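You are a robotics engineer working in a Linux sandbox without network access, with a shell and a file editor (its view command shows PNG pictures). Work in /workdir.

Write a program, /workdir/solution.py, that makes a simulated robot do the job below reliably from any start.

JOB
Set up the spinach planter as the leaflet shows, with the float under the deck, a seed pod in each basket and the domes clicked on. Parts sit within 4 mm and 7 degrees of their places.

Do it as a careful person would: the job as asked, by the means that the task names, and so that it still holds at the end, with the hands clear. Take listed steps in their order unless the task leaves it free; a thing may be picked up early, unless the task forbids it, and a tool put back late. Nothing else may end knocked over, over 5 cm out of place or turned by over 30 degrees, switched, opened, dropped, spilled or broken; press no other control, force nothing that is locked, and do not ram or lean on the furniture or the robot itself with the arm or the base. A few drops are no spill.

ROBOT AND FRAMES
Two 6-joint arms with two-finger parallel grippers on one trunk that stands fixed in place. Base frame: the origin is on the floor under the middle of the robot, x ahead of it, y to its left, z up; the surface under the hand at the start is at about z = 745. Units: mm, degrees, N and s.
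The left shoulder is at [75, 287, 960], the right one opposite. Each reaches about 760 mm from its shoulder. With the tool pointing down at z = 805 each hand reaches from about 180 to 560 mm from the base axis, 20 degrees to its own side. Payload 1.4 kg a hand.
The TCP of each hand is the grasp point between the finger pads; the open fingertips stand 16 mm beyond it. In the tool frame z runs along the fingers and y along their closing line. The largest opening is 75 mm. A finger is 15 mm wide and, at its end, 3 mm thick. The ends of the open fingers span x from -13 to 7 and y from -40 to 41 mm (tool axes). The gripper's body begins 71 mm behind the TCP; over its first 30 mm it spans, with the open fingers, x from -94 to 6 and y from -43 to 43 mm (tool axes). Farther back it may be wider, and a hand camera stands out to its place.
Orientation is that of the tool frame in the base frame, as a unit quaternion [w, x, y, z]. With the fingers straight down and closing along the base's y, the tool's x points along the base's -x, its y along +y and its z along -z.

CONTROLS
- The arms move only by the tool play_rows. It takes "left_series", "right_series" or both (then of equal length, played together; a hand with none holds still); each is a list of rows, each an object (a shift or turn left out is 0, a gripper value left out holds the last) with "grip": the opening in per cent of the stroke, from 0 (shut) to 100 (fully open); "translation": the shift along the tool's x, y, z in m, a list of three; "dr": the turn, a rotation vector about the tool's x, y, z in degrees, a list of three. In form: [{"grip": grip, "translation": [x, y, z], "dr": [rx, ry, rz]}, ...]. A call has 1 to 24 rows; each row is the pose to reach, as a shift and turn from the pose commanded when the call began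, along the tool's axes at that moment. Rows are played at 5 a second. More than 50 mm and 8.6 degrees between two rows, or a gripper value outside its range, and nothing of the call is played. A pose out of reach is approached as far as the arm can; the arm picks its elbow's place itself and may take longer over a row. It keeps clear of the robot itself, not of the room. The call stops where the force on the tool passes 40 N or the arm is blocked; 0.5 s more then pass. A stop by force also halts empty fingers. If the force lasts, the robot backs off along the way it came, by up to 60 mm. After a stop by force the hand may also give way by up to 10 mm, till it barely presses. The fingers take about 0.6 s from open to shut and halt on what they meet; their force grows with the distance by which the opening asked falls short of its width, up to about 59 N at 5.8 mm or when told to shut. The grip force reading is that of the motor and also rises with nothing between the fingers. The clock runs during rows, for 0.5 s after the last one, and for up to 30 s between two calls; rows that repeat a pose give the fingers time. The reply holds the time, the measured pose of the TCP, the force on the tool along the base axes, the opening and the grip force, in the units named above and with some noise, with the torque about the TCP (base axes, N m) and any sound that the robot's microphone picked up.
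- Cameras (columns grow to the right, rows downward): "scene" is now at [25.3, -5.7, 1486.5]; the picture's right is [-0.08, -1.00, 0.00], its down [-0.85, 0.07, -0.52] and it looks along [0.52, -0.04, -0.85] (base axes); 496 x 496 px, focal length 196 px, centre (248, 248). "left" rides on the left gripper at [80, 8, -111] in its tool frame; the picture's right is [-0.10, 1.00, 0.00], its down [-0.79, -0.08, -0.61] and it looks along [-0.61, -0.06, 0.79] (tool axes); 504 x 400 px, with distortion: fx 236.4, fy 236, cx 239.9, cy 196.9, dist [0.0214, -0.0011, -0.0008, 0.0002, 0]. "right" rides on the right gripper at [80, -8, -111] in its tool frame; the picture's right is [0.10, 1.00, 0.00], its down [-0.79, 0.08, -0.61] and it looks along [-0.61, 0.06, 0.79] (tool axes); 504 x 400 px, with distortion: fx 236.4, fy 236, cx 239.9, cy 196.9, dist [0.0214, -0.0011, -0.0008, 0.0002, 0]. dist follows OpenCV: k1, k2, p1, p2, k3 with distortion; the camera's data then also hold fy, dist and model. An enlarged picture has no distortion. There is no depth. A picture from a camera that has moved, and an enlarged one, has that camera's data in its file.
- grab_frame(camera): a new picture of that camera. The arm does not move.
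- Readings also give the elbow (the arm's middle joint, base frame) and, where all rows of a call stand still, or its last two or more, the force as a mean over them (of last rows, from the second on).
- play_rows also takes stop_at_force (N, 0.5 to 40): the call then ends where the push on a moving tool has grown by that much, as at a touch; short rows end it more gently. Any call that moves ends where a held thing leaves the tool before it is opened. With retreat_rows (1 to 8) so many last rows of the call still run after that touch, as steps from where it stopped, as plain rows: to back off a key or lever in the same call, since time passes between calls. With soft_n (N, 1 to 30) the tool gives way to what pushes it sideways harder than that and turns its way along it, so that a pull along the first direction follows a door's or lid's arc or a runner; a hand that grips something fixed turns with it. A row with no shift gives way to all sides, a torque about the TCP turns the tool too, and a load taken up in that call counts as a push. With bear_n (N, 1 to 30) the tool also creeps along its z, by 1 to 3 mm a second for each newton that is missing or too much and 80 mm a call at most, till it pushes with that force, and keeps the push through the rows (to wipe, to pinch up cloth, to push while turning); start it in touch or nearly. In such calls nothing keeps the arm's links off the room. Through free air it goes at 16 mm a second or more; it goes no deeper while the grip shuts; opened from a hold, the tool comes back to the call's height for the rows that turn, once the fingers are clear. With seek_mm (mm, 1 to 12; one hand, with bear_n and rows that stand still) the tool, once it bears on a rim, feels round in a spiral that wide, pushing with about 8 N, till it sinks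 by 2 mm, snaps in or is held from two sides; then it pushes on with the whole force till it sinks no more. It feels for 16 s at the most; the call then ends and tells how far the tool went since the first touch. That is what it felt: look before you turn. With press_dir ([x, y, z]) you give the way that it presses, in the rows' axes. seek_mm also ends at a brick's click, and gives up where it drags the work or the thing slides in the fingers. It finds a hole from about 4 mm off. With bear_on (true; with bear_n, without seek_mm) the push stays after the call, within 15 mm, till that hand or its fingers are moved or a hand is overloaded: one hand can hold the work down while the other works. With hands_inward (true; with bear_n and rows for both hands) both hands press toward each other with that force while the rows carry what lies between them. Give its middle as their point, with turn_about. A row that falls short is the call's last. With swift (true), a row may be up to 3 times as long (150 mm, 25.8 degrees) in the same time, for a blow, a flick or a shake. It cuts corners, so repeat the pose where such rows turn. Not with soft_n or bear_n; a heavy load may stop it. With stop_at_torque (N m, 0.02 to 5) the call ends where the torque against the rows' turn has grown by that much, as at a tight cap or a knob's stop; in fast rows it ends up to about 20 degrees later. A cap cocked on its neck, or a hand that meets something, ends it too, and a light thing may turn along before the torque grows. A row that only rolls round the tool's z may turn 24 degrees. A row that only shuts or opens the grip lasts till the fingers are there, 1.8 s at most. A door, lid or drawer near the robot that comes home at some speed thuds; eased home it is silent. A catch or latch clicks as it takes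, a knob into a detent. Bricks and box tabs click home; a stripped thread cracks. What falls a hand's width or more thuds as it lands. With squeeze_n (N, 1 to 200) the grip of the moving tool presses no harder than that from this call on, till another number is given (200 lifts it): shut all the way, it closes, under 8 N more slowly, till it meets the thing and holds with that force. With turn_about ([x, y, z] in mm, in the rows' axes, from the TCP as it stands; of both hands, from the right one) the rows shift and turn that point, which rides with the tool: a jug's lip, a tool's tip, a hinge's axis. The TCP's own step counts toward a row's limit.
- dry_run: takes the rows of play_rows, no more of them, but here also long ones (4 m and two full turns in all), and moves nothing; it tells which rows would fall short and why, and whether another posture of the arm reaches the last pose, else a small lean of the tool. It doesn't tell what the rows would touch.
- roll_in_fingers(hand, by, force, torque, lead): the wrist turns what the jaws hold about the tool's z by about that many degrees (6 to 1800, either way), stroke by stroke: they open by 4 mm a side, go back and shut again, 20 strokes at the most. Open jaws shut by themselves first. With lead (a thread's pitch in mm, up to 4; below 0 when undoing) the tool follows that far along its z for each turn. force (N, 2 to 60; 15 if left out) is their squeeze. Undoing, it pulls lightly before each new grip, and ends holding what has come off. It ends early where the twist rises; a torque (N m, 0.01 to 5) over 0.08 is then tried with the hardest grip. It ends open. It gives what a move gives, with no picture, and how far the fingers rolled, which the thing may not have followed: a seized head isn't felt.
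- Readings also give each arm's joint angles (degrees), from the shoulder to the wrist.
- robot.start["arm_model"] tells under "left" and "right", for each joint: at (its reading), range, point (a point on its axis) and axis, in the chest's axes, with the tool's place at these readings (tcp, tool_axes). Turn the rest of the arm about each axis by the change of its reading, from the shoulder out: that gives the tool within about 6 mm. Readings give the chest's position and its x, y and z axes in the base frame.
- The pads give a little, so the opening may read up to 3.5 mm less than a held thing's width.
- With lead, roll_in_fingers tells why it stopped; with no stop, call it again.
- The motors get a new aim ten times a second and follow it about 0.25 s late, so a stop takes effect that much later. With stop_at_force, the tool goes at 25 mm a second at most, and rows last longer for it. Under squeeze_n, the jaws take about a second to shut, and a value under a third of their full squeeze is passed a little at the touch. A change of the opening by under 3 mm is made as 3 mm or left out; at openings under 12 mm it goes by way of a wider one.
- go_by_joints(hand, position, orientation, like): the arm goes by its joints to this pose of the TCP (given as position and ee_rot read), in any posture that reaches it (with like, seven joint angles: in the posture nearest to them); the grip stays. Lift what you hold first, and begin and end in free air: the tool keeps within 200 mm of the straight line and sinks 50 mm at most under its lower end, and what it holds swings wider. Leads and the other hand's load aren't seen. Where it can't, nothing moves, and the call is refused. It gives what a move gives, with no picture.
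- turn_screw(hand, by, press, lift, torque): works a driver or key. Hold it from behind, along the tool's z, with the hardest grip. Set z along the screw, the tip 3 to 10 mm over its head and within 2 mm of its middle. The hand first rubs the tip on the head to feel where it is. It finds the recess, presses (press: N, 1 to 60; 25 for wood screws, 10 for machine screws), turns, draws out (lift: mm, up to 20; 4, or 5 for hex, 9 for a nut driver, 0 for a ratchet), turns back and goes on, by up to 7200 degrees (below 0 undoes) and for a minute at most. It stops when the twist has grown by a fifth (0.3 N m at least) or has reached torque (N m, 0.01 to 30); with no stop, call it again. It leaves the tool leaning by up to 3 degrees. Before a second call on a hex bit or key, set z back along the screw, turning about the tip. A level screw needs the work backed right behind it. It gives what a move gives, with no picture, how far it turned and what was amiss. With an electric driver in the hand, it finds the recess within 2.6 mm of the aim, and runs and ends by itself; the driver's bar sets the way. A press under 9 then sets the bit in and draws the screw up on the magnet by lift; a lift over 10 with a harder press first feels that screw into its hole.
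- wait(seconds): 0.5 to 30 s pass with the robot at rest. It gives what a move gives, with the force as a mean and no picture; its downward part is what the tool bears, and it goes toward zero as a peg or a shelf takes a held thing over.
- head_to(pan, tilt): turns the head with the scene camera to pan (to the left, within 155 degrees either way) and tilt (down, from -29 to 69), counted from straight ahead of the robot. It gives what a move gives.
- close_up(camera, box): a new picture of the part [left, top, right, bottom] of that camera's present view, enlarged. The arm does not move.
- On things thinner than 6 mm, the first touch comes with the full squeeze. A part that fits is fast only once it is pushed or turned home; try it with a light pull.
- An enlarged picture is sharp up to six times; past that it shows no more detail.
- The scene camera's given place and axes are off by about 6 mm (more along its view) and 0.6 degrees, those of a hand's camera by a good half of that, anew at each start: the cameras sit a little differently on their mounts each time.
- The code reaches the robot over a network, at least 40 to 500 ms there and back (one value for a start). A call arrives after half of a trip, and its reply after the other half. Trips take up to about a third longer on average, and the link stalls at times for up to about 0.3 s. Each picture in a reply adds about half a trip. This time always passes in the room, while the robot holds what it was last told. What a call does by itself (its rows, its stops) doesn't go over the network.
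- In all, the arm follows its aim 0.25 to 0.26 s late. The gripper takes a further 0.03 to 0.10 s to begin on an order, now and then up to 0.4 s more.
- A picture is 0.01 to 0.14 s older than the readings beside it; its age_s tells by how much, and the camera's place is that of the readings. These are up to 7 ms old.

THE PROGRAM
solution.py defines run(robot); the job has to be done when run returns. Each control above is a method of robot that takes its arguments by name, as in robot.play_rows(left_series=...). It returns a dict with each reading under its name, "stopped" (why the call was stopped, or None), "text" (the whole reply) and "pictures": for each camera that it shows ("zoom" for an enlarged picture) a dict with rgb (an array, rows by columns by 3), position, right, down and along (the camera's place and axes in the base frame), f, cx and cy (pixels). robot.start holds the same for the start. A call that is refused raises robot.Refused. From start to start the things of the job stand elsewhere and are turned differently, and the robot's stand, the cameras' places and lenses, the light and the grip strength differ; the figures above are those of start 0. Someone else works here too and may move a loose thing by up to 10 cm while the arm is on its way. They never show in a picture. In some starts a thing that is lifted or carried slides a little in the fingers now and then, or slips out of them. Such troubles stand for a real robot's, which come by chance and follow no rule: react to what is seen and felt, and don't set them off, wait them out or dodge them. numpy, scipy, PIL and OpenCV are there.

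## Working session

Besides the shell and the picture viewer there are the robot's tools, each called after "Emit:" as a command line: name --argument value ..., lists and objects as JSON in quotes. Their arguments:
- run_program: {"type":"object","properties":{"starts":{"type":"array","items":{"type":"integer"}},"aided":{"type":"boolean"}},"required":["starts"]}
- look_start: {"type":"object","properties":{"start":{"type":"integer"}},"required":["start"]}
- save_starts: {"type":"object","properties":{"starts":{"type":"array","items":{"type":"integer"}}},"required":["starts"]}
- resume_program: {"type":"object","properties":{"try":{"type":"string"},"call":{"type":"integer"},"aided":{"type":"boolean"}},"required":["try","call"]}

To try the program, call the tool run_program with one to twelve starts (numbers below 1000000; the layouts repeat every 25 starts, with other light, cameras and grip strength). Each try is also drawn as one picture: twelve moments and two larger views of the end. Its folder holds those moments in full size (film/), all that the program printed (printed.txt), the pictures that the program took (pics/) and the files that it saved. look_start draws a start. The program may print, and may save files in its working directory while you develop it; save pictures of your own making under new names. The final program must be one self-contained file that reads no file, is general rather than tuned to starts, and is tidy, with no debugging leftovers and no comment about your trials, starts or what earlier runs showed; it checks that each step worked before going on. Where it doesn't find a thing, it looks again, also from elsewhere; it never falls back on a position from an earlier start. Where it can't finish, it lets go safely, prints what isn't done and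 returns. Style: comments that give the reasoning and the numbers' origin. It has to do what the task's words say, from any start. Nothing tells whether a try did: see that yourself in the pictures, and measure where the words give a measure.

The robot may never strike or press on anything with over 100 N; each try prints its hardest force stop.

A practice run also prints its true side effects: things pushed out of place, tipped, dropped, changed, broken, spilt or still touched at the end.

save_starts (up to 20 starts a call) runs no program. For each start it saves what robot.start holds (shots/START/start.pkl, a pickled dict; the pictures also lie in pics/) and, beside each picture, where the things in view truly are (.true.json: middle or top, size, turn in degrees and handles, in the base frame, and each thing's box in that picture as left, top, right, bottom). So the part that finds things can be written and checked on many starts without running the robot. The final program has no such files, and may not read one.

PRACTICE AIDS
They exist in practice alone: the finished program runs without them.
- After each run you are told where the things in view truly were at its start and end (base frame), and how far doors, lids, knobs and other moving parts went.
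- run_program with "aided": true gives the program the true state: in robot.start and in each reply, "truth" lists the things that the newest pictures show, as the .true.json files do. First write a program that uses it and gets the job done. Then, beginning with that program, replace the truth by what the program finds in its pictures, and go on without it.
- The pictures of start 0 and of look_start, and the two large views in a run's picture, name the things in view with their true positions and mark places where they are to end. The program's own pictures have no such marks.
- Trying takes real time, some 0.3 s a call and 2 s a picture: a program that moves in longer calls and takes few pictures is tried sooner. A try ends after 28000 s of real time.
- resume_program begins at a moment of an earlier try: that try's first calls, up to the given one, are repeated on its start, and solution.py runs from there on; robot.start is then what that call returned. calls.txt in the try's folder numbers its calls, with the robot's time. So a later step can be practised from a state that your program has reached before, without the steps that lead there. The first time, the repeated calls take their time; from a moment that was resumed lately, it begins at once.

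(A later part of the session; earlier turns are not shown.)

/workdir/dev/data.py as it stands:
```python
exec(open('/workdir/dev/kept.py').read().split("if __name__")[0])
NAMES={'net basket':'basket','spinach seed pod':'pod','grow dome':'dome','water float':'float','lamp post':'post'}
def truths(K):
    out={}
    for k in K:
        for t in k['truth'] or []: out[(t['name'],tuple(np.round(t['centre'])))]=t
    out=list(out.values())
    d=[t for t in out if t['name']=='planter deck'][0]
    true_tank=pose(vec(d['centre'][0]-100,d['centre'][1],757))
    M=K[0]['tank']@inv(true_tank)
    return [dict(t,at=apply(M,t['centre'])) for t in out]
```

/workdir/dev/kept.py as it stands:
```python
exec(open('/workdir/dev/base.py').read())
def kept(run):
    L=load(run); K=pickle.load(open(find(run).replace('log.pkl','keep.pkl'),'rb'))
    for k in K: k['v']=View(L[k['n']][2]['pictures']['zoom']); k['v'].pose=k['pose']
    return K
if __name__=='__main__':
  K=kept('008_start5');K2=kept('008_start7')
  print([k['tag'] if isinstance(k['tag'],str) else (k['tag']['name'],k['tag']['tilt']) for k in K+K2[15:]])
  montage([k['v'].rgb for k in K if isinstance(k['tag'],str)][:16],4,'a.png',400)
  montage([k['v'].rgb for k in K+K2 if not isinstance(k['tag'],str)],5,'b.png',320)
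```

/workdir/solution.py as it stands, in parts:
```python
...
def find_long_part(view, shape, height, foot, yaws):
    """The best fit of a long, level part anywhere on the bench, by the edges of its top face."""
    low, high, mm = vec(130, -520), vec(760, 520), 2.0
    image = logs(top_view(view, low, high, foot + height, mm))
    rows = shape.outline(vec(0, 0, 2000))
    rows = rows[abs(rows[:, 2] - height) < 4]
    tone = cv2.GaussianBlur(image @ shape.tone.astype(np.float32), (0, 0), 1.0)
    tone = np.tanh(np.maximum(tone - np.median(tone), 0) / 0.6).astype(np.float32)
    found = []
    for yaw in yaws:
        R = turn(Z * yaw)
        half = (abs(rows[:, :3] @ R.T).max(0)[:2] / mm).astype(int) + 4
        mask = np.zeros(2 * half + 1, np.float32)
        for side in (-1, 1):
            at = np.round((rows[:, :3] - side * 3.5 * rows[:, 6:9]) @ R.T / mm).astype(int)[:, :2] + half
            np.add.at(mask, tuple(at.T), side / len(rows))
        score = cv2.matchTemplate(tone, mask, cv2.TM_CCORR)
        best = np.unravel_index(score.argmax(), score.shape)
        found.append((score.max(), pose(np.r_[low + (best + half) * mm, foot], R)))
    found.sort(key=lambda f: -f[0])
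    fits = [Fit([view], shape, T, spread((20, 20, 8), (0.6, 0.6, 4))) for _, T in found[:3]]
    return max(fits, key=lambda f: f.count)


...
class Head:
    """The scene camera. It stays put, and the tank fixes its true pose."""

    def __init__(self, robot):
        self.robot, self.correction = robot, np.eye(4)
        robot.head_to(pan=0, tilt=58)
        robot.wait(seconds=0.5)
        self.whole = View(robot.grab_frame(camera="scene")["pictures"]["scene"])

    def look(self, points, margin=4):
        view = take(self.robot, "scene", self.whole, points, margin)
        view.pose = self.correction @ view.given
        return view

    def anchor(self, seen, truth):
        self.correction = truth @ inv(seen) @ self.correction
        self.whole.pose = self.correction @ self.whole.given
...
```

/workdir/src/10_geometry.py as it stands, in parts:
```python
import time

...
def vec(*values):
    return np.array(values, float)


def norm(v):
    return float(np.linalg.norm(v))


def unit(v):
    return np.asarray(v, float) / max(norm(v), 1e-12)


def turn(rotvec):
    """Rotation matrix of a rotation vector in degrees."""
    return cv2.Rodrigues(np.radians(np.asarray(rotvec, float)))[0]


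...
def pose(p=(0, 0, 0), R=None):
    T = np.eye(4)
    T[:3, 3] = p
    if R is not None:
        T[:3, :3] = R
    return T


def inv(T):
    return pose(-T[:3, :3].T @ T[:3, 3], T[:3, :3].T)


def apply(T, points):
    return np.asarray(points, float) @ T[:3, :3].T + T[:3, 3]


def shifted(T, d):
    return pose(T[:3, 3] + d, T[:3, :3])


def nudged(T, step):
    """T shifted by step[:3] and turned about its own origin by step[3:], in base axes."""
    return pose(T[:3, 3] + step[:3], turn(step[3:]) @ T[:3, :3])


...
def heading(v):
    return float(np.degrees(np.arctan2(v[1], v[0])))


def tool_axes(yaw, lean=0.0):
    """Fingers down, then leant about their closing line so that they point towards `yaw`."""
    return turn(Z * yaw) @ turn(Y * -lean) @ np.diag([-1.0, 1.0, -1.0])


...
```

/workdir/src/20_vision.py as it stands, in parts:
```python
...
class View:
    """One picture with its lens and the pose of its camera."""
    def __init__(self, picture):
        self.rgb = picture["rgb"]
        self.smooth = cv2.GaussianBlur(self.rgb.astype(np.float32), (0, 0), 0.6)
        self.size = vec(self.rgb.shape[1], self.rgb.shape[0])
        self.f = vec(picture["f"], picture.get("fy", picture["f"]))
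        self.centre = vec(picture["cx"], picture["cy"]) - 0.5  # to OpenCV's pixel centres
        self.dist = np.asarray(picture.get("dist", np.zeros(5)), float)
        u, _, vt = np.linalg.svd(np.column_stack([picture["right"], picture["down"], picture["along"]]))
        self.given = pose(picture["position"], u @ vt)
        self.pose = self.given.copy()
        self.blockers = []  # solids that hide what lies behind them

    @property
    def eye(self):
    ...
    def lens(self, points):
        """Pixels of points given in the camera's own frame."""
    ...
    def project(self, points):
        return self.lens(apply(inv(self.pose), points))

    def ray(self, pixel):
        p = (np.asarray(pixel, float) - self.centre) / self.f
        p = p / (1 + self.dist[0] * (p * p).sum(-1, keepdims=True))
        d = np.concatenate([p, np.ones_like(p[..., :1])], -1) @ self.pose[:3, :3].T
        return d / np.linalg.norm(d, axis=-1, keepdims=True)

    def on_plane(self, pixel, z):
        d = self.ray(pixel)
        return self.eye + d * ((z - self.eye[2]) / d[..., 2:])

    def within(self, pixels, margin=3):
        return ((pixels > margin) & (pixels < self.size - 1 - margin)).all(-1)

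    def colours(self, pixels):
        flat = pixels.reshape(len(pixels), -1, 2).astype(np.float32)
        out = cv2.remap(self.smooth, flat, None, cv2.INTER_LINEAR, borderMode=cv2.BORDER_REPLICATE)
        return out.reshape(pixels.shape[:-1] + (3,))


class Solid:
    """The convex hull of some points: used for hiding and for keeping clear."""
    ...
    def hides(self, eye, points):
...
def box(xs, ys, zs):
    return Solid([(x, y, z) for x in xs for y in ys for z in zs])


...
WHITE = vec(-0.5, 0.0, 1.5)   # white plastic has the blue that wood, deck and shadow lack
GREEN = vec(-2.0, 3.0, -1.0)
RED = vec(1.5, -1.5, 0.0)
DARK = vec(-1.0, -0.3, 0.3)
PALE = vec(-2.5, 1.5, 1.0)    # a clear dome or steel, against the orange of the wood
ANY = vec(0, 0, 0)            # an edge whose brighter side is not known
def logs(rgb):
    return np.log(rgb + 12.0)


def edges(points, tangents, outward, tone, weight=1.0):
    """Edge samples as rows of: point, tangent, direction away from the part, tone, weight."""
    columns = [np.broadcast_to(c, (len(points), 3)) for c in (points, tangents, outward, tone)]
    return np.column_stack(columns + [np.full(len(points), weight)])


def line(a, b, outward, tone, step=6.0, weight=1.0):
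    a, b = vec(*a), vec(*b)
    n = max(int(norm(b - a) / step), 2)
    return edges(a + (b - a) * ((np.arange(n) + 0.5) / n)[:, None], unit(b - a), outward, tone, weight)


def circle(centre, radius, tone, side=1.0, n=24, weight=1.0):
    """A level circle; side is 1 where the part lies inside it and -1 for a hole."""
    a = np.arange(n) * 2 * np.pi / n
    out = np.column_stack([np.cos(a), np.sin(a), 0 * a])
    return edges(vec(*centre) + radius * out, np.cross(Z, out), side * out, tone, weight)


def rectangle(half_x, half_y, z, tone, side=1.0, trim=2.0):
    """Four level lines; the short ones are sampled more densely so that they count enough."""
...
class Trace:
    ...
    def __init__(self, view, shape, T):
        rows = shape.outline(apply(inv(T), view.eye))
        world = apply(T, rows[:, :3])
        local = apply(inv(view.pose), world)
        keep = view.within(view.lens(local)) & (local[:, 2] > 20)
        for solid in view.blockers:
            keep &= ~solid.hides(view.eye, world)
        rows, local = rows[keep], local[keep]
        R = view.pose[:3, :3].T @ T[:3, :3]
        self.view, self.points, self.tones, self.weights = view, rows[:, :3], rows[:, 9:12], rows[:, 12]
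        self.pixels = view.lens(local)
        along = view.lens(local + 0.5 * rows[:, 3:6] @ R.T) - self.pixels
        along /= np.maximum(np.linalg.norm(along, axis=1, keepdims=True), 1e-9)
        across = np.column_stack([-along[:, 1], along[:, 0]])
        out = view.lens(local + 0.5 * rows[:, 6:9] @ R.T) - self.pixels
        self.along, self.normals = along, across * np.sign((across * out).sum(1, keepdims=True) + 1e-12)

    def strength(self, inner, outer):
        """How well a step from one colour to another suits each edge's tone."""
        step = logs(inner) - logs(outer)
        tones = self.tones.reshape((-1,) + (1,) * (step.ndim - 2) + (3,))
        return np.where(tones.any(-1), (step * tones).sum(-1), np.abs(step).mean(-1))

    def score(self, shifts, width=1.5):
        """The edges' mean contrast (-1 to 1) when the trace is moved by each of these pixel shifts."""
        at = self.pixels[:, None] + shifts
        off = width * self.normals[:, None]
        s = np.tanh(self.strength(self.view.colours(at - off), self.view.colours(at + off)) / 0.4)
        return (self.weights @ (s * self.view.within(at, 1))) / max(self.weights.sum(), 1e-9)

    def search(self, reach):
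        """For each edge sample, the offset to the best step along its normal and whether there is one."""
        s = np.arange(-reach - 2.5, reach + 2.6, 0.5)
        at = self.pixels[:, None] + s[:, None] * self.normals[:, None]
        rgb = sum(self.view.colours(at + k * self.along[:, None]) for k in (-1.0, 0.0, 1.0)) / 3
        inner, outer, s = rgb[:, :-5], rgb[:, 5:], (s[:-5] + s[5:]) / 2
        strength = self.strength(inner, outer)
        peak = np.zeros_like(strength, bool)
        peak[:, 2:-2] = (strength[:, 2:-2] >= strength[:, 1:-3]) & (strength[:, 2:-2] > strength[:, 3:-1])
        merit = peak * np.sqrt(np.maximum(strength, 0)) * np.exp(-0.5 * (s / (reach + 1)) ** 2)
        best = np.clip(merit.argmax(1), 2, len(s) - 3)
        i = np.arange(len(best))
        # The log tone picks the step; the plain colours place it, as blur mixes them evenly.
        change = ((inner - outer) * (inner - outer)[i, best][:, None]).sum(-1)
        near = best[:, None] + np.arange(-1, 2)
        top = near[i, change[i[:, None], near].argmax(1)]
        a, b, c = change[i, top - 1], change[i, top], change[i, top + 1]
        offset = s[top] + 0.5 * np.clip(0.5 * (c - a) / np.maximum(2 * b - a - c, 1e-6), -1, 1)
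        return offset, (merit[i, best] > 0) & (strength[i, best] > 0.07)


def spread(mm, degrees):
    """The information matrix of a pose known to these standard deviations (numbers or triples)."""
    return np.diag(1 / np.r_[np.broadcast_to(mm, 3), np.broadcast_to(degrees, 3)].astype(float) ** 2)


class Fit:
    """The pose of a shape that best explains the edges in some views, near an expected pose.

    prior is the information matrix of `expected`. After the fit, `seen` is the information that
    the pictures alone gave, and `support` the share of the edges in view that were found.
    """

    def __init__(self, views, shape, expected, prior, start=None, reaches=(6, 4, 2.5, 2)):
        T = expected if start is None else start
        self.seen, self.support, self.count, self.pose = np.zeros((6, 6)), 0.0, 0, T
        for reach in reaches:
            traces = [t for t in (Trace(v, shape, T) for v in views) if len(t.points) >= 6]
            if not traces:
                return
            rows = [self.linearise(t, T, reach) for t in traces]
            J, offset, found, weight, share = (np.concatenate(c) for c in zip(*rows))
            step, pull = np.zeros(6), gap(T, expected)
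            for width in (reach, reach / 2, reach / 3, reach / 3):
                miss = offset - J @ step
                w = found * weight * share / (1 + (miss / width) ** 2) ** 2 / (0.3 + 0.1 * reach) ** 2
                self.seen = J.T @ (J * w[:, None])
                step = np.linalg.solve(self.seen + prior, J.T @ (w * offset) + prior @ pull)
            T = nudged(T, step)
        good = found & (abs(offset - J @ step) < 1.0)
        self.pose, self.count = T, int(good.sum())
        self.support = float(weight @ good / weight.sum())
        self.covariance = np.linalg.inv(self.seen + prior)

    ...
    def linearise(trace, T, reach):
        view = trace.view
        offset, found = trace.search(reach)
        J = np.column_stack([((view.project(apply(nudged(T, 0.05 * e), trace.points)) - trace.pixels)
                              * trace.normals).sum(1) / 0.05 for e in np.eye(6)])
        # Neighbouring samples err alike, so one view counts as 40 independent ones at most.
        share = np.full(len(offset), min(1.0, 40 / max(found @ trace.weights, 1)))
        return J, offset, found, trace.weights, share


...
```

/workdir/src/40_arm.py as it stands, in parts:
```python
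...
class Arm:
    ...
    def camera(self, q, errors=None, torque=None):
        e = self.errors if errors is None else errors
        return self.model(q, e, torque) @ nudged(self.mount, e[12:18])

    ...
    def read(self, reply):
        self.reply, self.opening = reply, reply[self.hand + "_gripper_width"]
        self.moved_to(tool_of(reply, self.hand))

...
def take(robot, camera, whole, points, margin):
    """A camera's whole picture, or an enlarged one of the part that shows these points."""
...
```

```bash
cd /workdir && cp -r src src_old && python3 - <<'EOF'
import re
s=open('src/20_vision.py').read()
s=s.replace('''    def colours(self, pixels):''','''    def scale(self, point):
        """Pixels per mm at a point."""
        return self.f[0] / max((point - self.eye) @ self.pose[:3, 2], 20.0)

    def silhouette(self, solids, size=None, corner=0):
        """The pixels that some solids cover, in the whole picture or in a window of it."""
        mask = np.zeros((self.size if size is None else size)[::-1].astype(int), np.uint8)
        for solid in solids:
            local = apply(inv(self.pose), solid.points)
            if local[:, 2].max() > 20:
                pixels = np.clip(self.lens(local) - corner, -4000, 4000)
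                cv2.fillConvexPoly(mask, cv2.convexHull(np.round(8 * pixels).astype(np.int32)), 1, shift=3)
        return mask

    def colours(self, pixels):''')
s=s.replace('''        self.blockers = []  # solids that hide what lies behind them
''','''        self.blockers = []  # solids that hide what lies behind them
        self.fingers = []   # solids against which no edge is trusted, before or behind
''')
s=s.replace('''        rows, local = rows[keep], local[keep]
''','''        for solid in view.fingers:
            keep &= ~solid.hides(view.eye, 3 * world - 2 * view.eye)
        rows, local = rows[keep], local[keep]
''')
s=s.replace('''    def strength(self, inner, outer):
        """How well a step from one colour to another suits each edge's tone."""
        step = logs(inner) - logs(outer)
        tones = self.tones.reshape((-1,) + (1,) * (step.ndim - 2) + (3,))
        return np.where(tones.any(-1), (step * tones).sum(-1), np.abs(step).mean(-1))

''','')
s=s.replace('''def edges(points,''','''def strength(tones, inner, outer):
    """How well steps from one colour to another suit their edges' tones."""
    step, tones = logs(inner) - logs(outer), tones[:, None]
    return np.where(tones.any(-1), (step * tones).sum(-1), np.abs(step).mean(-1))


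def edges(points,''')
s=s.replace("self.strength(self.view.colours(at - off)","strength(self.tones, self.view.colours(at - off)")
s=s.replace('''        strength = self.strength(inner, outer)
        peak = np.zeros_like(strength, bool)
        peak[:, 2:-2] = (strength[:, 2:-2] >= strength[:, 1:-3]) & (strength[:, 2:-2] > strength[:, 3:-1])
        merit = peak * np.sqrt(np.maximum(strength, 0))''','''        steps = strength(self.tones, inner, outer)
        peak = np.zeros_like(steps, bool)
        peak[:, 2:-2] = (steps[:, 2:-2] >= steps[:, 1:-3]) & (steps[:, 2:-2] > steps[:, 3:-1])
        merit = peak * np.sqrt(np.maximum(steps, 0))''').replace("(strength[i, best] > 0.07)","(steps[i, best] > 0.07)")
s=s.replace('''class Fit:''','''def spread_about(pivot, T, mm, degrees):
    """The same for pose T, where the deviations are those of the frame `pivot` along its own axes."""
    A = np.kron(np.eye(2), pivot[:3, :3].T)
    A[:3, 3:] = pivot[:3, :3].T @ np.radians(np.cross(np.eye(3), pivot[:3, 3] - T[:3, 3])).T
    return A.T @ spread(mm, degrees) @ A


class Fit:''')
s=s.replace('''        self.seen, self.support, self.count, self.pose = np.zeros((6, 6)), 0.0, 0, T
''','''        self.seen, self.support, self.count, self.pose = np.zeros((6, 6)), 0.0, 0, T
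        self.covariance = np.linalg.inv(prior)
''')
s=s.replace('''        J = np.column_stack([((view.project(apply(nudged(T, 0.05 * e), trace.points)) - trace.pixels)
                              * trace.normals).sum(1) / 0.05 for e in np.eye(6)])
''','''        arm = trace.points @ T[:3, :3].T
        moved = view.project(T[:3, 3] + arm + 0.05 * np.eye(3)[:, None]) - trace.pixels
        J = (moved * trace.normals).sum(-1).T / 0.05
        J = np.column_stack([J, np.radians(np.cross(arm, J))])
''')
s+='''

def scan(view, shape, T, shifts):
    """The contrast of a shape's outline when it is moved from T by each of these 3-D shifts."""
    rows = shape.outline(apply(inv(T), view.eye))
    inner, outer = (view.project(apply(T, rows[:, :3] + side * rows[:, 6:9])[:, None] + shifts) for side in (-2.5, 2.5))
    steps = strength(rows[:, 9:12], view.colours(inner), view.colours(outer))
    return (np.tanh(steps / 0.2) * view.within(outer)).mean(0)
'''
open('src/20_vision.py','w').write(s)
EOF
cat > src/30_shapes.py <<'EOF'


# ---------------------------------------------------------------------------
# The parts. Sizes were measured in enlarged pictures. Each part's frame has its origin in the
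# middle of its underside and z up as it ends; the long parts run along y, the float's end at -y.
# ---------------------------------------------------------------------------
BENCH_Z, BOARD_Z = 745.0, 757.0  # the bench, and the 12 mm board on which the kit is laid out
BOARD_HALF = vec(160, 380)
TANK_HEIGHT, SOCKET_Y, FLOAT_Y = 70.0, 164.5, -115.0
HOLES_Y = (107.0, 51.0, -5.0, -61.0)
DECK_THICKNESS = 16.0
PAD = vec(-2, 0, 8)  # the middle of the fingertips' faces in the tool frame, 9 mm from their ends

# A way to hold a part: the tool's pose in the part's frame, the width between the fingers, and
# how much worse it is than the best way.
Grasp = namedtuple("Grasp", "pose width cost")


def grasp_at(point, R, width, cost, pad=PAD):
    return Grasp(pose(point - R @ pad, R), width, cost)


def facing(rows, eye):
    """Which edge samples have their outward side turned to the eye."""
    return ((eye - rows[:, :3]) * rows[:, 6:9]).sum(1) > 0


def cone(profile, y=0.0):
    return Solid(np.vstack([circle((0, y, z), r, ANY, n=12)[:, :3] for r, z in profile]))


def grid_of_balls(xs, ys, zs, radius):
    return np.array([(x, y, z, radius) for x in xs for y in ys for z in zs], float)


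class Tank:
    name = "tank"
    solids = [box((-42, 42), (-152, 152), (0, 69.5))] + [cone([(12, 0), (12, 69.5)], y) for y in (-SOCKET_Y, SOCKET_Y)]
    walls = solids[1:] + [box(xs, ys, (0, 70)) for s in (-1, 1) for xs, ys in
                          (((s * 26, s * 42), (-152, 152)), ((-42, 42), (s * 142, s * 152)))]

    def outline(self, eye):
        rows = [rectangle(42, 152, TANK_HEIGHT, WHITE), rectangle(30, 142, TANK_HEIGHT, WHITE, -1)]
        for s in (-1, 1):
            rim = circle((0, s * SOCKET_Y, TANK_HEIGHT), 12.5, WHITE, n=20)
            rows += [rim[abs(rim[:, 1]) > 156], circle((0, s * SOCKET_Y, TANK_HEIGHT), 8.5, WHITE, -1, n=16)]
            if s * eye[0] > 52:
                rows.append(line((s * 42, -148, 0), (s * 42, 148, 0), -Z, WHITE, 10))
        return np.vstack(rows)


class Deck:
    name, mass, squeeze, spins, middle = "deck", 0.10, 200, (0,), vec(0, 0, 8)
    solids = [box((-28.5, 28.5), (-141, 141), (0, 15.5))]
    balls = grid_of_balls((-20.5, 0, 20.5), np.linspace(-133, 133, 22), (8,), 8)
    grasps = [grasp_at(vec(0, y, z), turn(Y * tilt) @ tool_axes(yaw, lean), 57,
                       abs(lean) / 20 + abs(tilt) / 2 + abs(y) / 20 + (z - 13) / 2)
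              for yaw in (-90, 90) for lean in range(-35, 41, 5) for tilt in (0, -10, 10, -18, 18)
              for y in (0, -25, 25) for z in (13, 15)]

    def outline(self, eye):
        top = rectangle(28.5, 141, DECK_THICKNESS, GREEN)
        rows = [top[~facing(top, eye)]]
        for s in (-1, 1):
            if s * eye[0] > 28.5:
                rows.append(line((s * 28.5, -139, 0), (s * 28.5, 139, 0), -Z, GREEN, 8))
            if s * eye[1] > 141:
                rows.append(line((-26, s * 141, 0), (26, s * 141, 0), -Z, GREEN, 4))
        # A hole's far wall is green too, but darker: so brightness counts as well there.
        rows += [circle((0, y, DECK_THICKNESS), 17.5, GREEN / 2 + 0.6, -1) for y in HOLES_Y]
        return np.vstack(rows + [circle((0, FLOAT_Y, DECK_THICKNESS), 6.5, GREEN / 2 + 0.6, -1, n=12)])


class Bar:
    name, mass, squeeze, spins, middle = "light bar", 0.15, 200, (0, 180), vec(0, 0, 29)
    solids = [box((-24, 24), (-180, 180), (20, 38))] + [cone([(12, 0), (12, 20)], y) for y in (-SOCKET_Y, SOCKET_Y)]
    balls = np.vstack([grid_of_balls((-15, 0, 15), np.linspace(-171, 171, 26), (29,), 9),
                       grid_of_balls((0,), (-SOCKET_Y, SOCKET_Y), (12,), 12)])
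    grasps = [grasp_at(vec(0, y, 26), turn(Y * tilt) @ tool_axes(90, lean), 48,
                       abs(lean) / 20 + abs(tilt) / 4 + abs(y) / 20)
              for lean in range(-35, 41, 5) for tilt in (0, -8, 8, -14, 14, -20, 20) for y in (0, -25, 25)]

    def outline(self, eye):
        """The green stripe, and the silhouette of the body: a box with its edges rounded by 4 mm."""
        rows = [rectangle(3, 140, 38, GREEN, trim=1)] if eye[2] > 60 else []
        half, eye = vec(20, 176, 5), eye - self.middle
        for along, (i, j) in enumerate(((1, 2), (2, 0), (0, 1))):
            for a, b in ((-1, -1), (-1, 1), (1, -1), (1, 1)):
                if (a * eye[i] > half[i] + 4) != (b * eye[j] > half[j] + 4):
                    at = (a * np.eye(3)[i] + b * np.eye(3)[j]) * half
                    end = half * np.eye(3)[along]
                    out = unit(np.cross(end, at - eye))
                    out *= np.sign(out @ (at / half))
                    at = at + 4 * out + self.middle
                    rows.append(line(at - end, at + end, out, WHITE, 8 if along == 1 else 4))
        return np.vstack(rows)


class Holder:
    """The wooden block in which the posts come."""
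    name, holes = "holder", (pose((0, -37, 0)), pose((0, 37, 0)))
    solids = [box((-20, 20), (-65, 65), (0, 39.5))]

    def outline(self, eye):
        top = rectangle(20, 65, 40, ANY)
        foot = top[facing(top, eye)]
        foot[:, 2], foot[:, 6:9] = 0, -Z
        return np.vstack([top, foot])


class Lathe:
    """A round part: a profile of (radius, height) from the bottom up, and the tone of each stretch.

    hulls are profiles of convex pieces that enclose it. holds lists where on its axis the fingers
    may take it, as (height, width, cost). rings are circles on an end face, seen from that end only.
    """
    mass, spins = 0.0, range(0, 360, 15)

    def __init__(self, name, profile, tones, hulls, holds, centre, squeeze, rings=()):
        self.name, self.rings, self.squeeze, self.middle = name, rings, squeeze, centre * Z
        self.r, self.z = np.array(profile, float).T
        self.tones = np.broadcast_to(tones, (len(profile) - 1, 3))
        self.height, self.radius = self.z[-1], self.r.max()
        self.solids = [cone(hull) for hull in hulls]
        levels = np.union1d(self.z, np.arange(0, self.height, 5))
        self.skin = np.vstack([circle((0, 0, z), np.interp(z, self.z, self.r), ANY, n=24)[:, :3] for z in levels])
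        self.balls = np.vstack([self.ring_of_balls(z) for z in np.linspace(4, self.height - 4, int(self.height / 7))])
        self.grasps = [grasp_at(height * Z, tool_axes(0, lean), width, cost + (pad - 8) / 3, PAD + (pad - 8) * Z)
                       for height, width, cost in holds for lean in range(-180, 180, 10) for pad in (8, 11)]
        self.circles = [np.vstack([circle((0, 0, z), r, self.tones[min(i, len(self.tones) - 1)],
                                          n=max(12, int(2.4 * r))) for i, (r, z) in enumerate(profile)])]

    def ring_of_balls(self, z):
        r = np.interp(z, self.z, self.r)
        centres = circle((0, 0, z), r - 6, ANY, n=8)[:, :3] if r > 9 else [z * Z]
        return np.column_stack([centres, np.full(len(centres), 6 if r > 9 else r)])

    def outline(self, eye):
        """The silhouette: of the profile's circles and of the lines where the sight grazes its cones."""
        rows, far, towards = list(self.circles), max(np.hypot(eye[0], eye[1]), 1e-6), np.arctan2(eye[1], eye[0])
        for r0, z0, r1, z1, tone in zip(self.r, self.z, self.r[1:], self.z[1:], self.tones):
            slope = (r1 - r0) / max(z1 - z0, 1e-6)
            c = (r0 + slope * (eye[2] - z0)) / far
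            if z1 - z0 > 3 and abs(c) < 1:
                for a in (towards - np.arccos(c), towards + np.arccos(c)):
                    out = vec(np.cos(a), np.sin(a), 0)
                    rows.append(line(r0 * out + z0 * Z, r1 * out + z1 * Z, out, tone, max(2.5, (z1 - z0) / 24)))
        rows = np.vstack(rows)
        across = np.cross(rows[:, :3] - eye, rows[:, 3:6])
        across *= 0.25 / np.maximum(np.linalg.norm(across, axis=1, keepdims=True), 1e-9)
        ahead, behind = self.covers(eye, rows[:, :3] + across), self.covers(eye, rows[:, :3] - across)
        rows[:, 6:9] = np.where(ahead[:, None], -across, across) * 4
        rows = [rows[ahead != behind]]
        for z, radius, tone, side, up in self.rings:
            if (eye[2] - z) * up > 0.4 * far:
                rows.append(circle((0, 0, z), radius, tone, side, n=max(8, int(1.6 * radius)), weight=0.7))
        return np.vstack(rows)

    def covers(self, eye, points):
        """Which of the sight lines through these points pass through the part."""
        d = points - eye
        d[:, 2] = np.where(abs(d[:, 2]) < 1e-3, 1e-3, d[:, 2])
        rate = d[:, :2] / d[:, 2:]
        foot = eye[:2] - rate * eye[2]
        slope = np.diff(self.r) / np.maximum(np.diff(self.z), 1e-6)
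        r0 = self.r[:-1] - slope * self.z[:-1]
        # Along a sight line, (distance from the axis)^2 - radius^2 is a parabola in the height.
        a = (rate ** 2).sum(1, keepdims=True) - slope ** 2
        b = (rate * foot).sum(1, keepdims=True) - slope * r0
        c = (foot ** 2).sum(1, keepdims=True) - r0 ** 2
        lowest = np.clip(-b / np.where(abs(a) < 1e-12, 1e-12, a), self.z[:-1], self.z[1:])
        return np.any([(a * z + 2 * b) * z + c < 0 for z in (lowest, self.z[:-1], self.z[1:])], axis=(0, 2))


class Group:
    """Shapes that are fixed to each other, each with its pose in the group's frame."""

    def __init__(self, members):
        self.members = members
        self.pieces = [placed(shape, T) for shape, T in members]
        self.solids = sum(self.pieces, [])

    def outline(self, eye):
        out = []
        for i, (shape, T) in enumerate(self.members):
            rows = shape.outline(apply(inv(T), eye)).copy()
            rows[:, :3] = apply(T, rows[:, :3])
            rows[:, 3:6], rows[:, 6:9] = rows[:, 3:6] @ T[:3, :3].T, rows[:, 6:9] @ T[:3, :3].T
            for solid in sum(self.pieces[:i] + self.pieces[i + 1:], []):
                rows = rows[~solid.hides(eye, rows[:, :3])]
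            out.append(rows)
        return np.vstack(out)


def placed(shape, T):
    return [solid.at(T) for solid in shape.solids]


TANK, DECK, BAR, HOLDER = Tank(), Deck(), Bar(), Holder()
BASKET = Lathe("basket", [(11.8, 0), (16.5, 37.4), (22, 37.5), (22, 46), (18.5, 46.1), (18.5, 53.5), (17, 55)], DARK,
               hulls=[[(11.8, 0), (16.5, 37.5)], [(22, 37.5), (22, 46), (18.5, 55)]],
               holds=[(43, 44, 0)], centre=36, squeeze=30)
POD = Lathe("pod", [(8.3, 0), (9.2, 3), (13, 39), (13, 60), (12, 62)], DARK,
            hulls=[[(9, 0), (13, 39), (13, 62)]], holds=[(54, 26, 0), (44, 26, 2), (28, 24, 4)], centre=35, squeeze=20,
            rings=[(60.5, 2, vec(0.5, 0.5, 0), 1, 1)])
DOME = Lathe("dome", [(21.7, 0), (21.7, 17), (20, 23.5), (15.5, 29.5), (7, 33.5)], PALE,
             hulls=[[(22.5, 0), (22.5, 18), (17, 29), (7, 34)]], holds=[(12, 45, 0), (15, 45, 1), (8, 45, 2)],
             centre=16, squeeze=40, rings=[(0, 20.3, PALE, -1, -1), (0, 22.5, PALE, 1, -1)])
FLOAT = Lathe("float", [(12, 0), (15, 3), (15, 22), (12, 25), (4.5, 25.1), (4.5, 88), (2.5, 94)],
              [WHITE] * 4 + [RED] * 2, hulls=[[(15, 0), (15, 25)], [(4.5, 25), (4.5, 94)]],
              holds=[(76, 9, 0), (13, 30, 2)], centre=22, squeeze=30)
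POST = Lathe("post", [(7, 0), (7, 200)], ANY, hulls=[[(7, 0), (7, 200)]],
             holds=[(115, 14, 0), (145, 14, 1), (180, 14, 2)], centre=100, squeeze=200)

# ---------------------------------------------------------------------------
# The hand, in the tool frame, as measured in side views. A finger is a triangle that tapers
# from 102 x 25 mm at the body to 11 x 3 mm at its end.
# ---------------------------------------------------------------------------
FINGER_Z = (-62, -50, -40, -22, -10, 17)
FINGER_BACK, FINGER_THICKNESS = (-96, -80, -61, -41, -30, -5), (25, 21, 18, 12, 8, 3)


def finger_balls():
    balls, z = [], 15.0
    while z > -66:
        back, half = np.interp(z, FINGER_Z, FINGER_BACK), np.interp(z, FINGER_Z, FINGER_THICKNESS) / 2
        r = max(half, 2.0)
        balls += [(x, r, z, r) for x in np.linspace(back + r, 6 - r, int((6 - back) / max(1.8 * r, 5)) + 1)]
        z -= max(1.5 * r, 4.5)
    return np.array(balls)


FINGER = finger_balls()
PALM = np.vstack([grid_of_balls((-82, -57, -31, -7), (-33, -11, 11, 33), (-80,), 16),  # the fingers' rails
                  grid_of_balls((-44,), (0,), (-115, -140, -165), 33), [(-88, 0, -102, 17)],  # the motors
                  grid_of_balls(range(0, 75, 12), (0,), (-122,), 12), [(88, 0, -120, 21)]])  # camera and stalk


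def hand_balls(opening):
    finger = FINGER + (0, opening / 2, 0, 0)
    return np.vstack([finger, finger * (1, -1, 1, 1), PALM])


def hand_solids(opening):
    """The fingers and the palm, a little too large, for what they hide."""
    fingers = [Solid([(x, s * (opening / 2 + y), z + 1) for z, back, thick in zip(FINGER_Z, FINGER_BACK, FINGER_THICKNESS)
                      for x in (back - 1, 7.5) for y in (-1.2, thick + 1.5)]) for s in (-1, 1)]
    return fingers + [box((-96, 9), (-65, 65), (-100, -60))]


def balls_at(T, balls):
    return np.column_stack([apply(T, balls[:, :3]), balls[:, 3]])
EOF
sed -i 's/^import time$/from collections import namedtuple/' src/10_geometry.py
cat > src/50_scene.py <<'EOF'


# ---------------------------------------------------------------------------
# Finding things in pictures
# ---------------------------------------------------------------------------
WORK_LOW, WORK_HIGH = vec(130, -760), vec(800, 760)  # the part of the bench that the hands can reach


def corners(low, high):
    return box(*zip(low, high)).points


def level(T, z):
    return pose((T[0, 3], T[1, 3], z), turn(Z * heading(T[:3, 0])))


def disc(diameter):
    return cv2.getStructuringElement(cv2.MORPH_ELLIPSE, (2 * int(diameter / 2) + 1,) * 2)


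def top_view(view, T, low, high, mm):
    """The picture as if seen square on to the x-y plane of T; rows run along x, columns along y."""
    x, y = np.meshgrid(np.arange(low[0], high[0], mm), np.arange(low[1], high[1], mm), indexing="ij")
    return view.colours(view.project(apply(T, np.stack([x, y, 0 * x], -1))))


def find_long_part(view, shape, height, foot, yaws):
    """The best fit of a long, level part anywhere on the bench, by the edges of its top face."""
    mm = 2.0
    image = logs(top_view(view, pose((foot + height) * Z), WORK_LOW, WORK_HIGH, mm))
    rows = shape.outline(vec(0, 0, 2000))
    rows = rows[abs(rows[:, 2] - height) < 6]
    layers = []
    for tone in np.unique(rows[:, 9:12], axis=0):
        layer = cv2.GaussianBlur(image @ tone.astype(np.float32), (0, 0), 1.0)
        layers.append((rows[(rows[:, 9:12] == tone).all(1)], np.tanh(np.maximum(layer - np.median(layer), 0) / 0.6)))
    found = []
    for yaw in yaws:
        R, score = turn(Z * yaw), 0
        half = (abs(rows[:, :3] @ R.T).max(0)[:2] / mm).astype(int) + 4
        for some, layer in layers:
            mask = np.zeros(2 * half + 1, np.float32)
            for side in (-1, 1):
                at = np.round((some[:, :3] - side * 3.2 * some[:, 6:9]) @ R.T / mm).astype(int)[:, :2] + half
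                np.add.at(mask, tuple(at.T), side / len(rows))
            score = score + cv2.matchTemplate(layer.astype(np.float32), mask, cv2.TM_CCORR)
        best = np.unravel_index(score.argmax(), score.shape)
        found.append((score.max(), pose(np.r_[WORK_LOW + (best + half) * mm, foot], R)))
    found.sort(key=lambda f: -f[0])
    fits = [Fit([view], shape, T, spread((20, 20, 8), (0.6, 0.6, 4))) for _, T in found[:3]]
    return max(fits, key=lambda f: f.count)


def find_holder(view, tank):
    """The best fit of the holder with its two posts, anywhere on the board."""
    kit, found = Group([(HOLDER, np.eye(4))] + [(POST, T) for T in HOLDER.holes]), []
    shifts = np.array([(x, y, 0) for x in range(-200, 200, 3) for y in range(-51, 51, 3)], float)
    for y in range(-400, 401, 100):
        T = tank @ pose((90, y, 0))
        score = scan(view, kit, T, shifts)
        found.append(Fit([view], kit, shifted(T, shifts[score.argmax()]), spread((5, 5, 1), (0.3, 0.3, 2))))
    return max(found, key=lambda f: f.count)


class Board:
    """The board under the tank, whose edges show as thin dark lines, and the bench round it."""

    def __init__(self, views, tank):
        low, high, across, along = vec(-200, -520), vec(250, 520), 0, 0
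        for view in views:
            grey = logs(top_view(view, tank, low, high, 1.0)).mean(-1)
            dark = cv2.GaussianBlur(grey, (0, 0), 3.0) - grey
            across = np.maximum(across, np.median(dark[150:430], 0))
            along = np.maximum(along, np.percentile(np.diff(grey[:, 160:880], axis=0), 25, axis=1))
        width = int(2 * BOARD_HALF[1])
        y = low[1] + (across[:-width] + across[width:]).argmax() + BOARD_HALF[1]
        # The front edge is the last step up from the shaded front face before the tank's own.
        x = low[0] + 100 + along[100:150].argmax() + BOARD_HALF[0]
        self.pose = tank @ pose((x, y, 0))
        self.solids = [box((0, 2000), (-2000, 2000), (0, BENCH_Z)),
                       box(*zip(-BOARD_HALF, BOARD_HALF), (-20, 0)).at(self.pose)]

    def height(self, points):
        inside = (abs(apply(inv(self.pose), points)[..., :2]) < BOARD_HALF).all(-1)
        return np.where(inside, BOARD_Z, BENCH_Z)

    def lay(self, shape, middle, R):
        """The pose of a round part with these axes that touches the ground with its middle over a point."""
        skin = (shape.skin - shape.middle) @ R.T + middle
        return pose(middle + (self.height(skin) - skin[:, 2]).max() * Z - R @ shape.middle, R)

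    def rest(self, shape, T):
        """The same, after it has tipped as far as that lowers its weight, as it does at the board's edge."""
        middle, R = apply(T, shape.middle), T[:3, :3]
        for step in (4, 4, 4, 4, 4, 4, 4, 2, 1):
            tips = [R] + [turn(step * self.pose[:3, :3] @ axis) @ R for axis in (X, -X, Y, -Y)]
            R = min(tips, key=lambda R: apply(self.lay(shape, middle, R), shape.middle)[2] - 0.03 * (R is tips[0]))
        return self.lay(shape, middle, R)

    def flat_under(self, shape, T):
        points = apply(T, shape.skin)
        return np.ptp(self.height(points[points[:, 2] < BOARD_Z + 2, None] + corners((-3, -3, 0), (3, 3, 1)))) == 0


# How each round part can come to rest: the angles of its axis from the vertical.
POSTURES = {BASKET: (0, 180, 75), POD: (0, 180, 84), DOME: (0, 180), FLOAT: (0, 99), POST: (90,)}


class Search:
    """The loose round parts that a view shows on the wood.

    Each pixel's colour, compared with the wood round it, speaks for or against each kind of part.
    Silhouettes in every posture are matched to that; the best are then fitted to the edges.
    """

    def __init__(self, view, board, known):
        self.view, self.board = view, board
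        pixels = np.stack(np.meshgrid(np.arange(view.size[0]), np.arange(view.size[1])), -1)
        self.ground = view.on_plane(pixels, BOARD_Z)
        down = view.ray(pixels)[..., 2] < -0.2
        self.mm = view.scale(view.on_plane(view.size * (0.5, 0.4), BOARD_Z + 20))  # pixels per mm
        covered = cv2.dilate(view.silhouette(known + view.fingers), disc(5 * self.mm)) > 0
        rgb = logs(view.smooth)
        features = np.stack([rgb[..., 1], rgb[..., 0] - rgb[..., 1], rgb[..., 1] - rgb[..., 2]], -1)
        wood = down & ~covered & (features[..., 1] > 0.18) & (features[..., 2] > 0.08)
        usual = np.median(features[wood], 0) if wood.any() else vec(4.7, 0.35, 0.4)
        off = features - usual
        wood &= (abs(off[..., 1]) < 0.17) & ((off[..., 0] > -0.2) | (off[..., 2] > -0.1))
        weight = wood.astype(np.float32) + 1e-3
        blur = (int(70 * self.mm) | 1,) * 2
        local = cv2.blur(np.float32(off * wood[..., None]), blur) / cv2.blur(weight, blur)[..., None]
        bright, red, yellow = np.moveaxis(off - local, -1, 0)
        # Against the wood, in log units: pods and baskets are 0.3 to 0.9 darker and 0.25 less yellow
        # (shadows keep their yellow), domes and white are 0.25 less red, the float's rod 0.7 more.
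        dark = np.minimum((-yellow - 0.09) / 0.08, (-bright - 0.12) / 0.15)
        pale = np.minimum((-red - 0.13) / 0.06, (bright + 0.35) / 0.15)
        self.rod = np.clip((red - 0.3) / 0.15, -1, 1)
        self.evidence = {BASKET: dark, POD: np.minimum(dark, (red + 0.26) / 0.05), DOME: pale, POST: pale,
                         FLOAT: np.maximum(self.rod, np.minimum(pale, bright / 0.1))}
        # Whatever is wider than any part is something else: the floor, the leaflet, a cloth.
        other = cv2.morphologyEx(np.uint8(~wood & ~covered), cv2.MORPH_CLOSE, disc(7 * self.mm))
        self.clutter = cv2.morphologyEx(other, cv2.MORPH_OPEN, disc(78 * self.mm))
        self.open = ~covered & (self.clutter == 0) & down
        self.open &= ((self.ground[..., :2] > WORK_LOW) & (self.ground[..., :2] < WORK_HIGH + 60)).all(-1)

    def all(self, shapes=(FLOAT, BASKET, POD, DOME)):
        """Every part in view as (shape, pose, quality), the plainest first."""
        found = []
        for kinds, size in (((FLOAT,), 5), ((BASKET, POD), 15), ((DOME,), 24), ((POST,), 8)):
            if kinds[0] in shapes:
                seeds = np.float32(self.open * np.clip(self.rod if FLOAT in kinds else self.evidence[kinds[0]], -1, 1))
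                seeds = cv2.blur(seeds, (int(size * self.mm) | 1,) * 2)
                for _ in range(14):
                    _, top, _, seed = cv2.minMaxLoc(seeds * self.open)
                    if top < 0.45:
                        break
                    best = self.explain(kinds, vec(*seed))
                    cv2.circle(seeds, seed, int(20 * self.mm), 0, -1)
                    if best and best[2] > 0.5:
                        found.append(best)
                        self.open &= cv2.dilate(self.view.silhouette(placed(*best[:2])), disc(3 * self.mm)) == 0
        return found

    def explain(self, shapes, seed):
        """The shape, pose and quality that best account for the blob at this pixel."""
        matches = []
        for shape in shapes:
            for tilt in POSTURES[shape]:
                yaws = range(0, 360, 12 if shape.height < 90 else 6) if tilt % 180 else (0,)
                tried = [self.match(shape, turn(Z * yaw) @ turn(Y * tilt), seed) for yaw in yaws]
                tried.sort(key=lambda m: -m[0])
                matches += tried[:1] + [m for m in tried if m[2][:3, 2] @ tried[0][2][:3, 2] < 0][:1]
        most = max(m[0] for m in matches)
        fits = [self.refine(shape, T) for gain, shape, T in matches if gain > max(0.55 * most, 0)]
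        return max(fits, key=lambda f: f[2], default=None)

    def match(self, shape, R, seed):
        """The place near the seed where a silhouette covers the most evidence, and how much."""
        T = self.stand(shape, R, seed)
        scale = self.view.scale(apply(T, shape.middle))
        pixels = self.view.project(apply(T, shape.skin[::5]))
        corner = np.floor(pixels.min(0)) - 3
        size = np.minimum(np.ceil(pixels.max(0)) + 4 - corner, 400)
        mask = np.float32(self.view.silhouette(placed(shape, T), size, corner))
        reach = int(0.75 * shape.height * scale)
        window = self.cut(shape, corner - reach, size + 2 * reach)
        gain = cv2.matchTemplate(window, mask, cv2.TM_CCORR)
        # The silhouette has to cover the seed.
        marker = np.zeros_like(window)
        cv2.circle(marker, tuple(int(v) for v in seed - corner + reach), 1, 1.0, -1)
        gain[cv2.matchTemplate(marker, mask, cv2.TM_CCORR) < 0.5] = -1e9
        _, top, _, at = cv2.minMaxLoc(gain)
        return top, shape, self.stand(shape, R, seed + at - reach)

    def cut(self, shape, corner, size):
        """A window of the evidence for a shape; what is hidden or explained counts a little against."""
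        evidence = np.float32(np.where(self.open, np.clip(self.evidence[shape], -1, 1), -0.2))
        move = np.float32([[1, 0, -corner[0]], [0, 1, -corner[1]]])
        return cv2.warpAffine(evidence, move, tuple(int(v) for v in size), flags=cv2.INTER_NEAREST, borderValue=-0.2)

    def stand(self, shape, R, pixel):
        """The part on the ground with its middle at this pixel."""
        middle = self.view.on_plane(pixel, BOARD_Z + shape.radius)
        for _ in range(2):
            T = self.board.lay(shape, middle, R)
            middle = self.view.on_plane(pixel, apply(T, shape.middle)[2])
        return pose(middle - R @ shape.middle, R)

    def refine(self, shape, T):
        """Fit the edges, with the part resting on the ground; the quality is 1 for a perfect match."""
        view = self.view
        for reaches in ((6, 4), (3, 2)):
            resting = self.board.rest(shape, T)
            T = shifted(resting, view.on_plane(view.project(apply(T, shape.middle)), apply(resting, shape.middle)[2])
                        - apply(resting, shape.middle))
            rise, tilt = (1.0, 1.0) if self.board.flat_under(shape, T) else (3.0, 5.0)
            axes = turn(Z * heading(T[:3, 2]))
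            prior = spread_about(pose(apply(T, shape.middle), axes), T, (8, 8, rise), (tilt, tilt, 12))
            fit = Fit([view], shape, T, prior, reaches=reaches)
            T = fit.pose
        mask = view.silhouette(placed(shape, T))
        rim = (cv2.dilate(mask, disc(8 * self.mm)) > cv2.dilate(mask, disc(2 * self.mm))) & self.open
        inside = (mask > 0) & self.open
        if inside.sum() < 0.5 * mask.sum() or not rim.any() or not view.within(view.project(apply(T, shape.middle))):
            return shape, T, 0.0
        evidence = np.clip(self.evidence[shape], -1, 1)
        agreement = (evidence[inside].mean() + 1) / 2 - (evidence[rim] > 0).mean()
        return shape, T, float(fit.support + agreement) / 2

    def obstacles(self):
        """Solids for the other things that stand on the bench, behind the board's front edge."""
        solids = []
        count, labels = cv2.connectedComponents(self.clutter * np.uint8(self.ground[..., 0] > self.board.pose[0, 3] - 100))
        for i in range(1, count):
            points = self.ground[labels == i][::20, :2]
            points = points[((points > WORK_LOW - 100) & (points < WORK_HIGH + 300)).all(1)]
            if len(points) > 20:
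                outline = cv2.approxPolyDP(cv2.convexHull(np.float32(points)), 4, True)[:, 0]
                # A patch that stretches far away from the camera is something upright, like the leaflet.
                top = 350 if np.ptp(points[:, 0]) > 260 else 45
                if len(outline) > 2:
                    solids.append(Solid([(x, y, BENCH_Z + z) for x, y in outline for z in (0, top)]))
        return solids


class Head:
    """The scene camera. It stays put, and the tank fixes its true pose."""

    def __init__(self, robot):
        self.robot, self.correction = robot, np.eye(4)
        robot.head_to(pan=0, tilt=58)
        robot.wait(seconds=0.5)
        self.whole = View(robot.grab_frame(camera="scene")["pictures"]["scene"])

    def look(self, points, margin=4):
        view = take(self.robot, "scene", self.whole, points, margin)
        view.pose = self.correction @ view.given
        return view

    def anchor(self, seen, truth):
        self.correction = truth @ inv(seen) @ self.correction
        self.whole.pose = self.correction @ self.whole.given
EOF
cat > dev/t.py <<'EOF'
exec(open('/workdir/dev/data.py').read())
import time
for s in (27,53,79,106,134,161):
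    K=kept(f'009_start{s}'); tank=K[0]['tank']; W=[k['v'] for k in K if k['tag']=='wide']; TT=truths(K)
    t0=time.time(); B=Board([W[0],W[1],W[2]],tank); t1=time.time()
    bar=find_long_part(W[1],BAR,38,757,range(-90,90,3)); t2=time.time()
    h=find_holder(W[2],tank); t3=time.time()
    tb=[t for t in TT if t['name']=='grow light bar'][0]
    print(s,'board',(inv(tank)@B.pose)[:2,3],'bar',apply(bar.pose,(0,0,19))-tb['at'],round(bar.support,2),'holder',(inv(tank)@h.pose)[:3,3],round(h.support,2),h.count,np.round([t1-t0,t2-t1,t3-t2],1))
EOF
python3 dev/t.py
```

```text
27 board [90.  1.] bar [0.54 0.74 0.07] 0.76 holder [ 199.68 -285.07   -0.09] 0.78 127 [0.1 0.3 1. ]
53 board [89. -1.] bar [ 1.92 -0.46 -0.41] 0.76 holder [ 201.13 -287.01    0.08] 0.83 135 [0.1 0.3 1. ]
79 board [89.  1.] bar [ 0.68  0.37 -0.92] 0.76 holder [ 198.98 -285.     -0.06] 0.83 135 [0.1 0.3 0.9]
106 board [89. -1.] bar [ 0.55 -0.59  0.14] 0.76 holder [ 200.88 -286.72    0.04] 0.81 131 [0.1 0.3 0.9]
134 board [89.  2.] bar [ 1.31  0.93 -0.08] 0.76 holder [ 200.09 -284.37   -0.27] 0.78 127 [0.1 0.4 1. ]
161 board [89.  3.] bar [0.48 1.2  0.27] 0.77 holder [ 199.14 -284.4    -0.24] 0.82 134 [0.1 0.4 1. ]
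```

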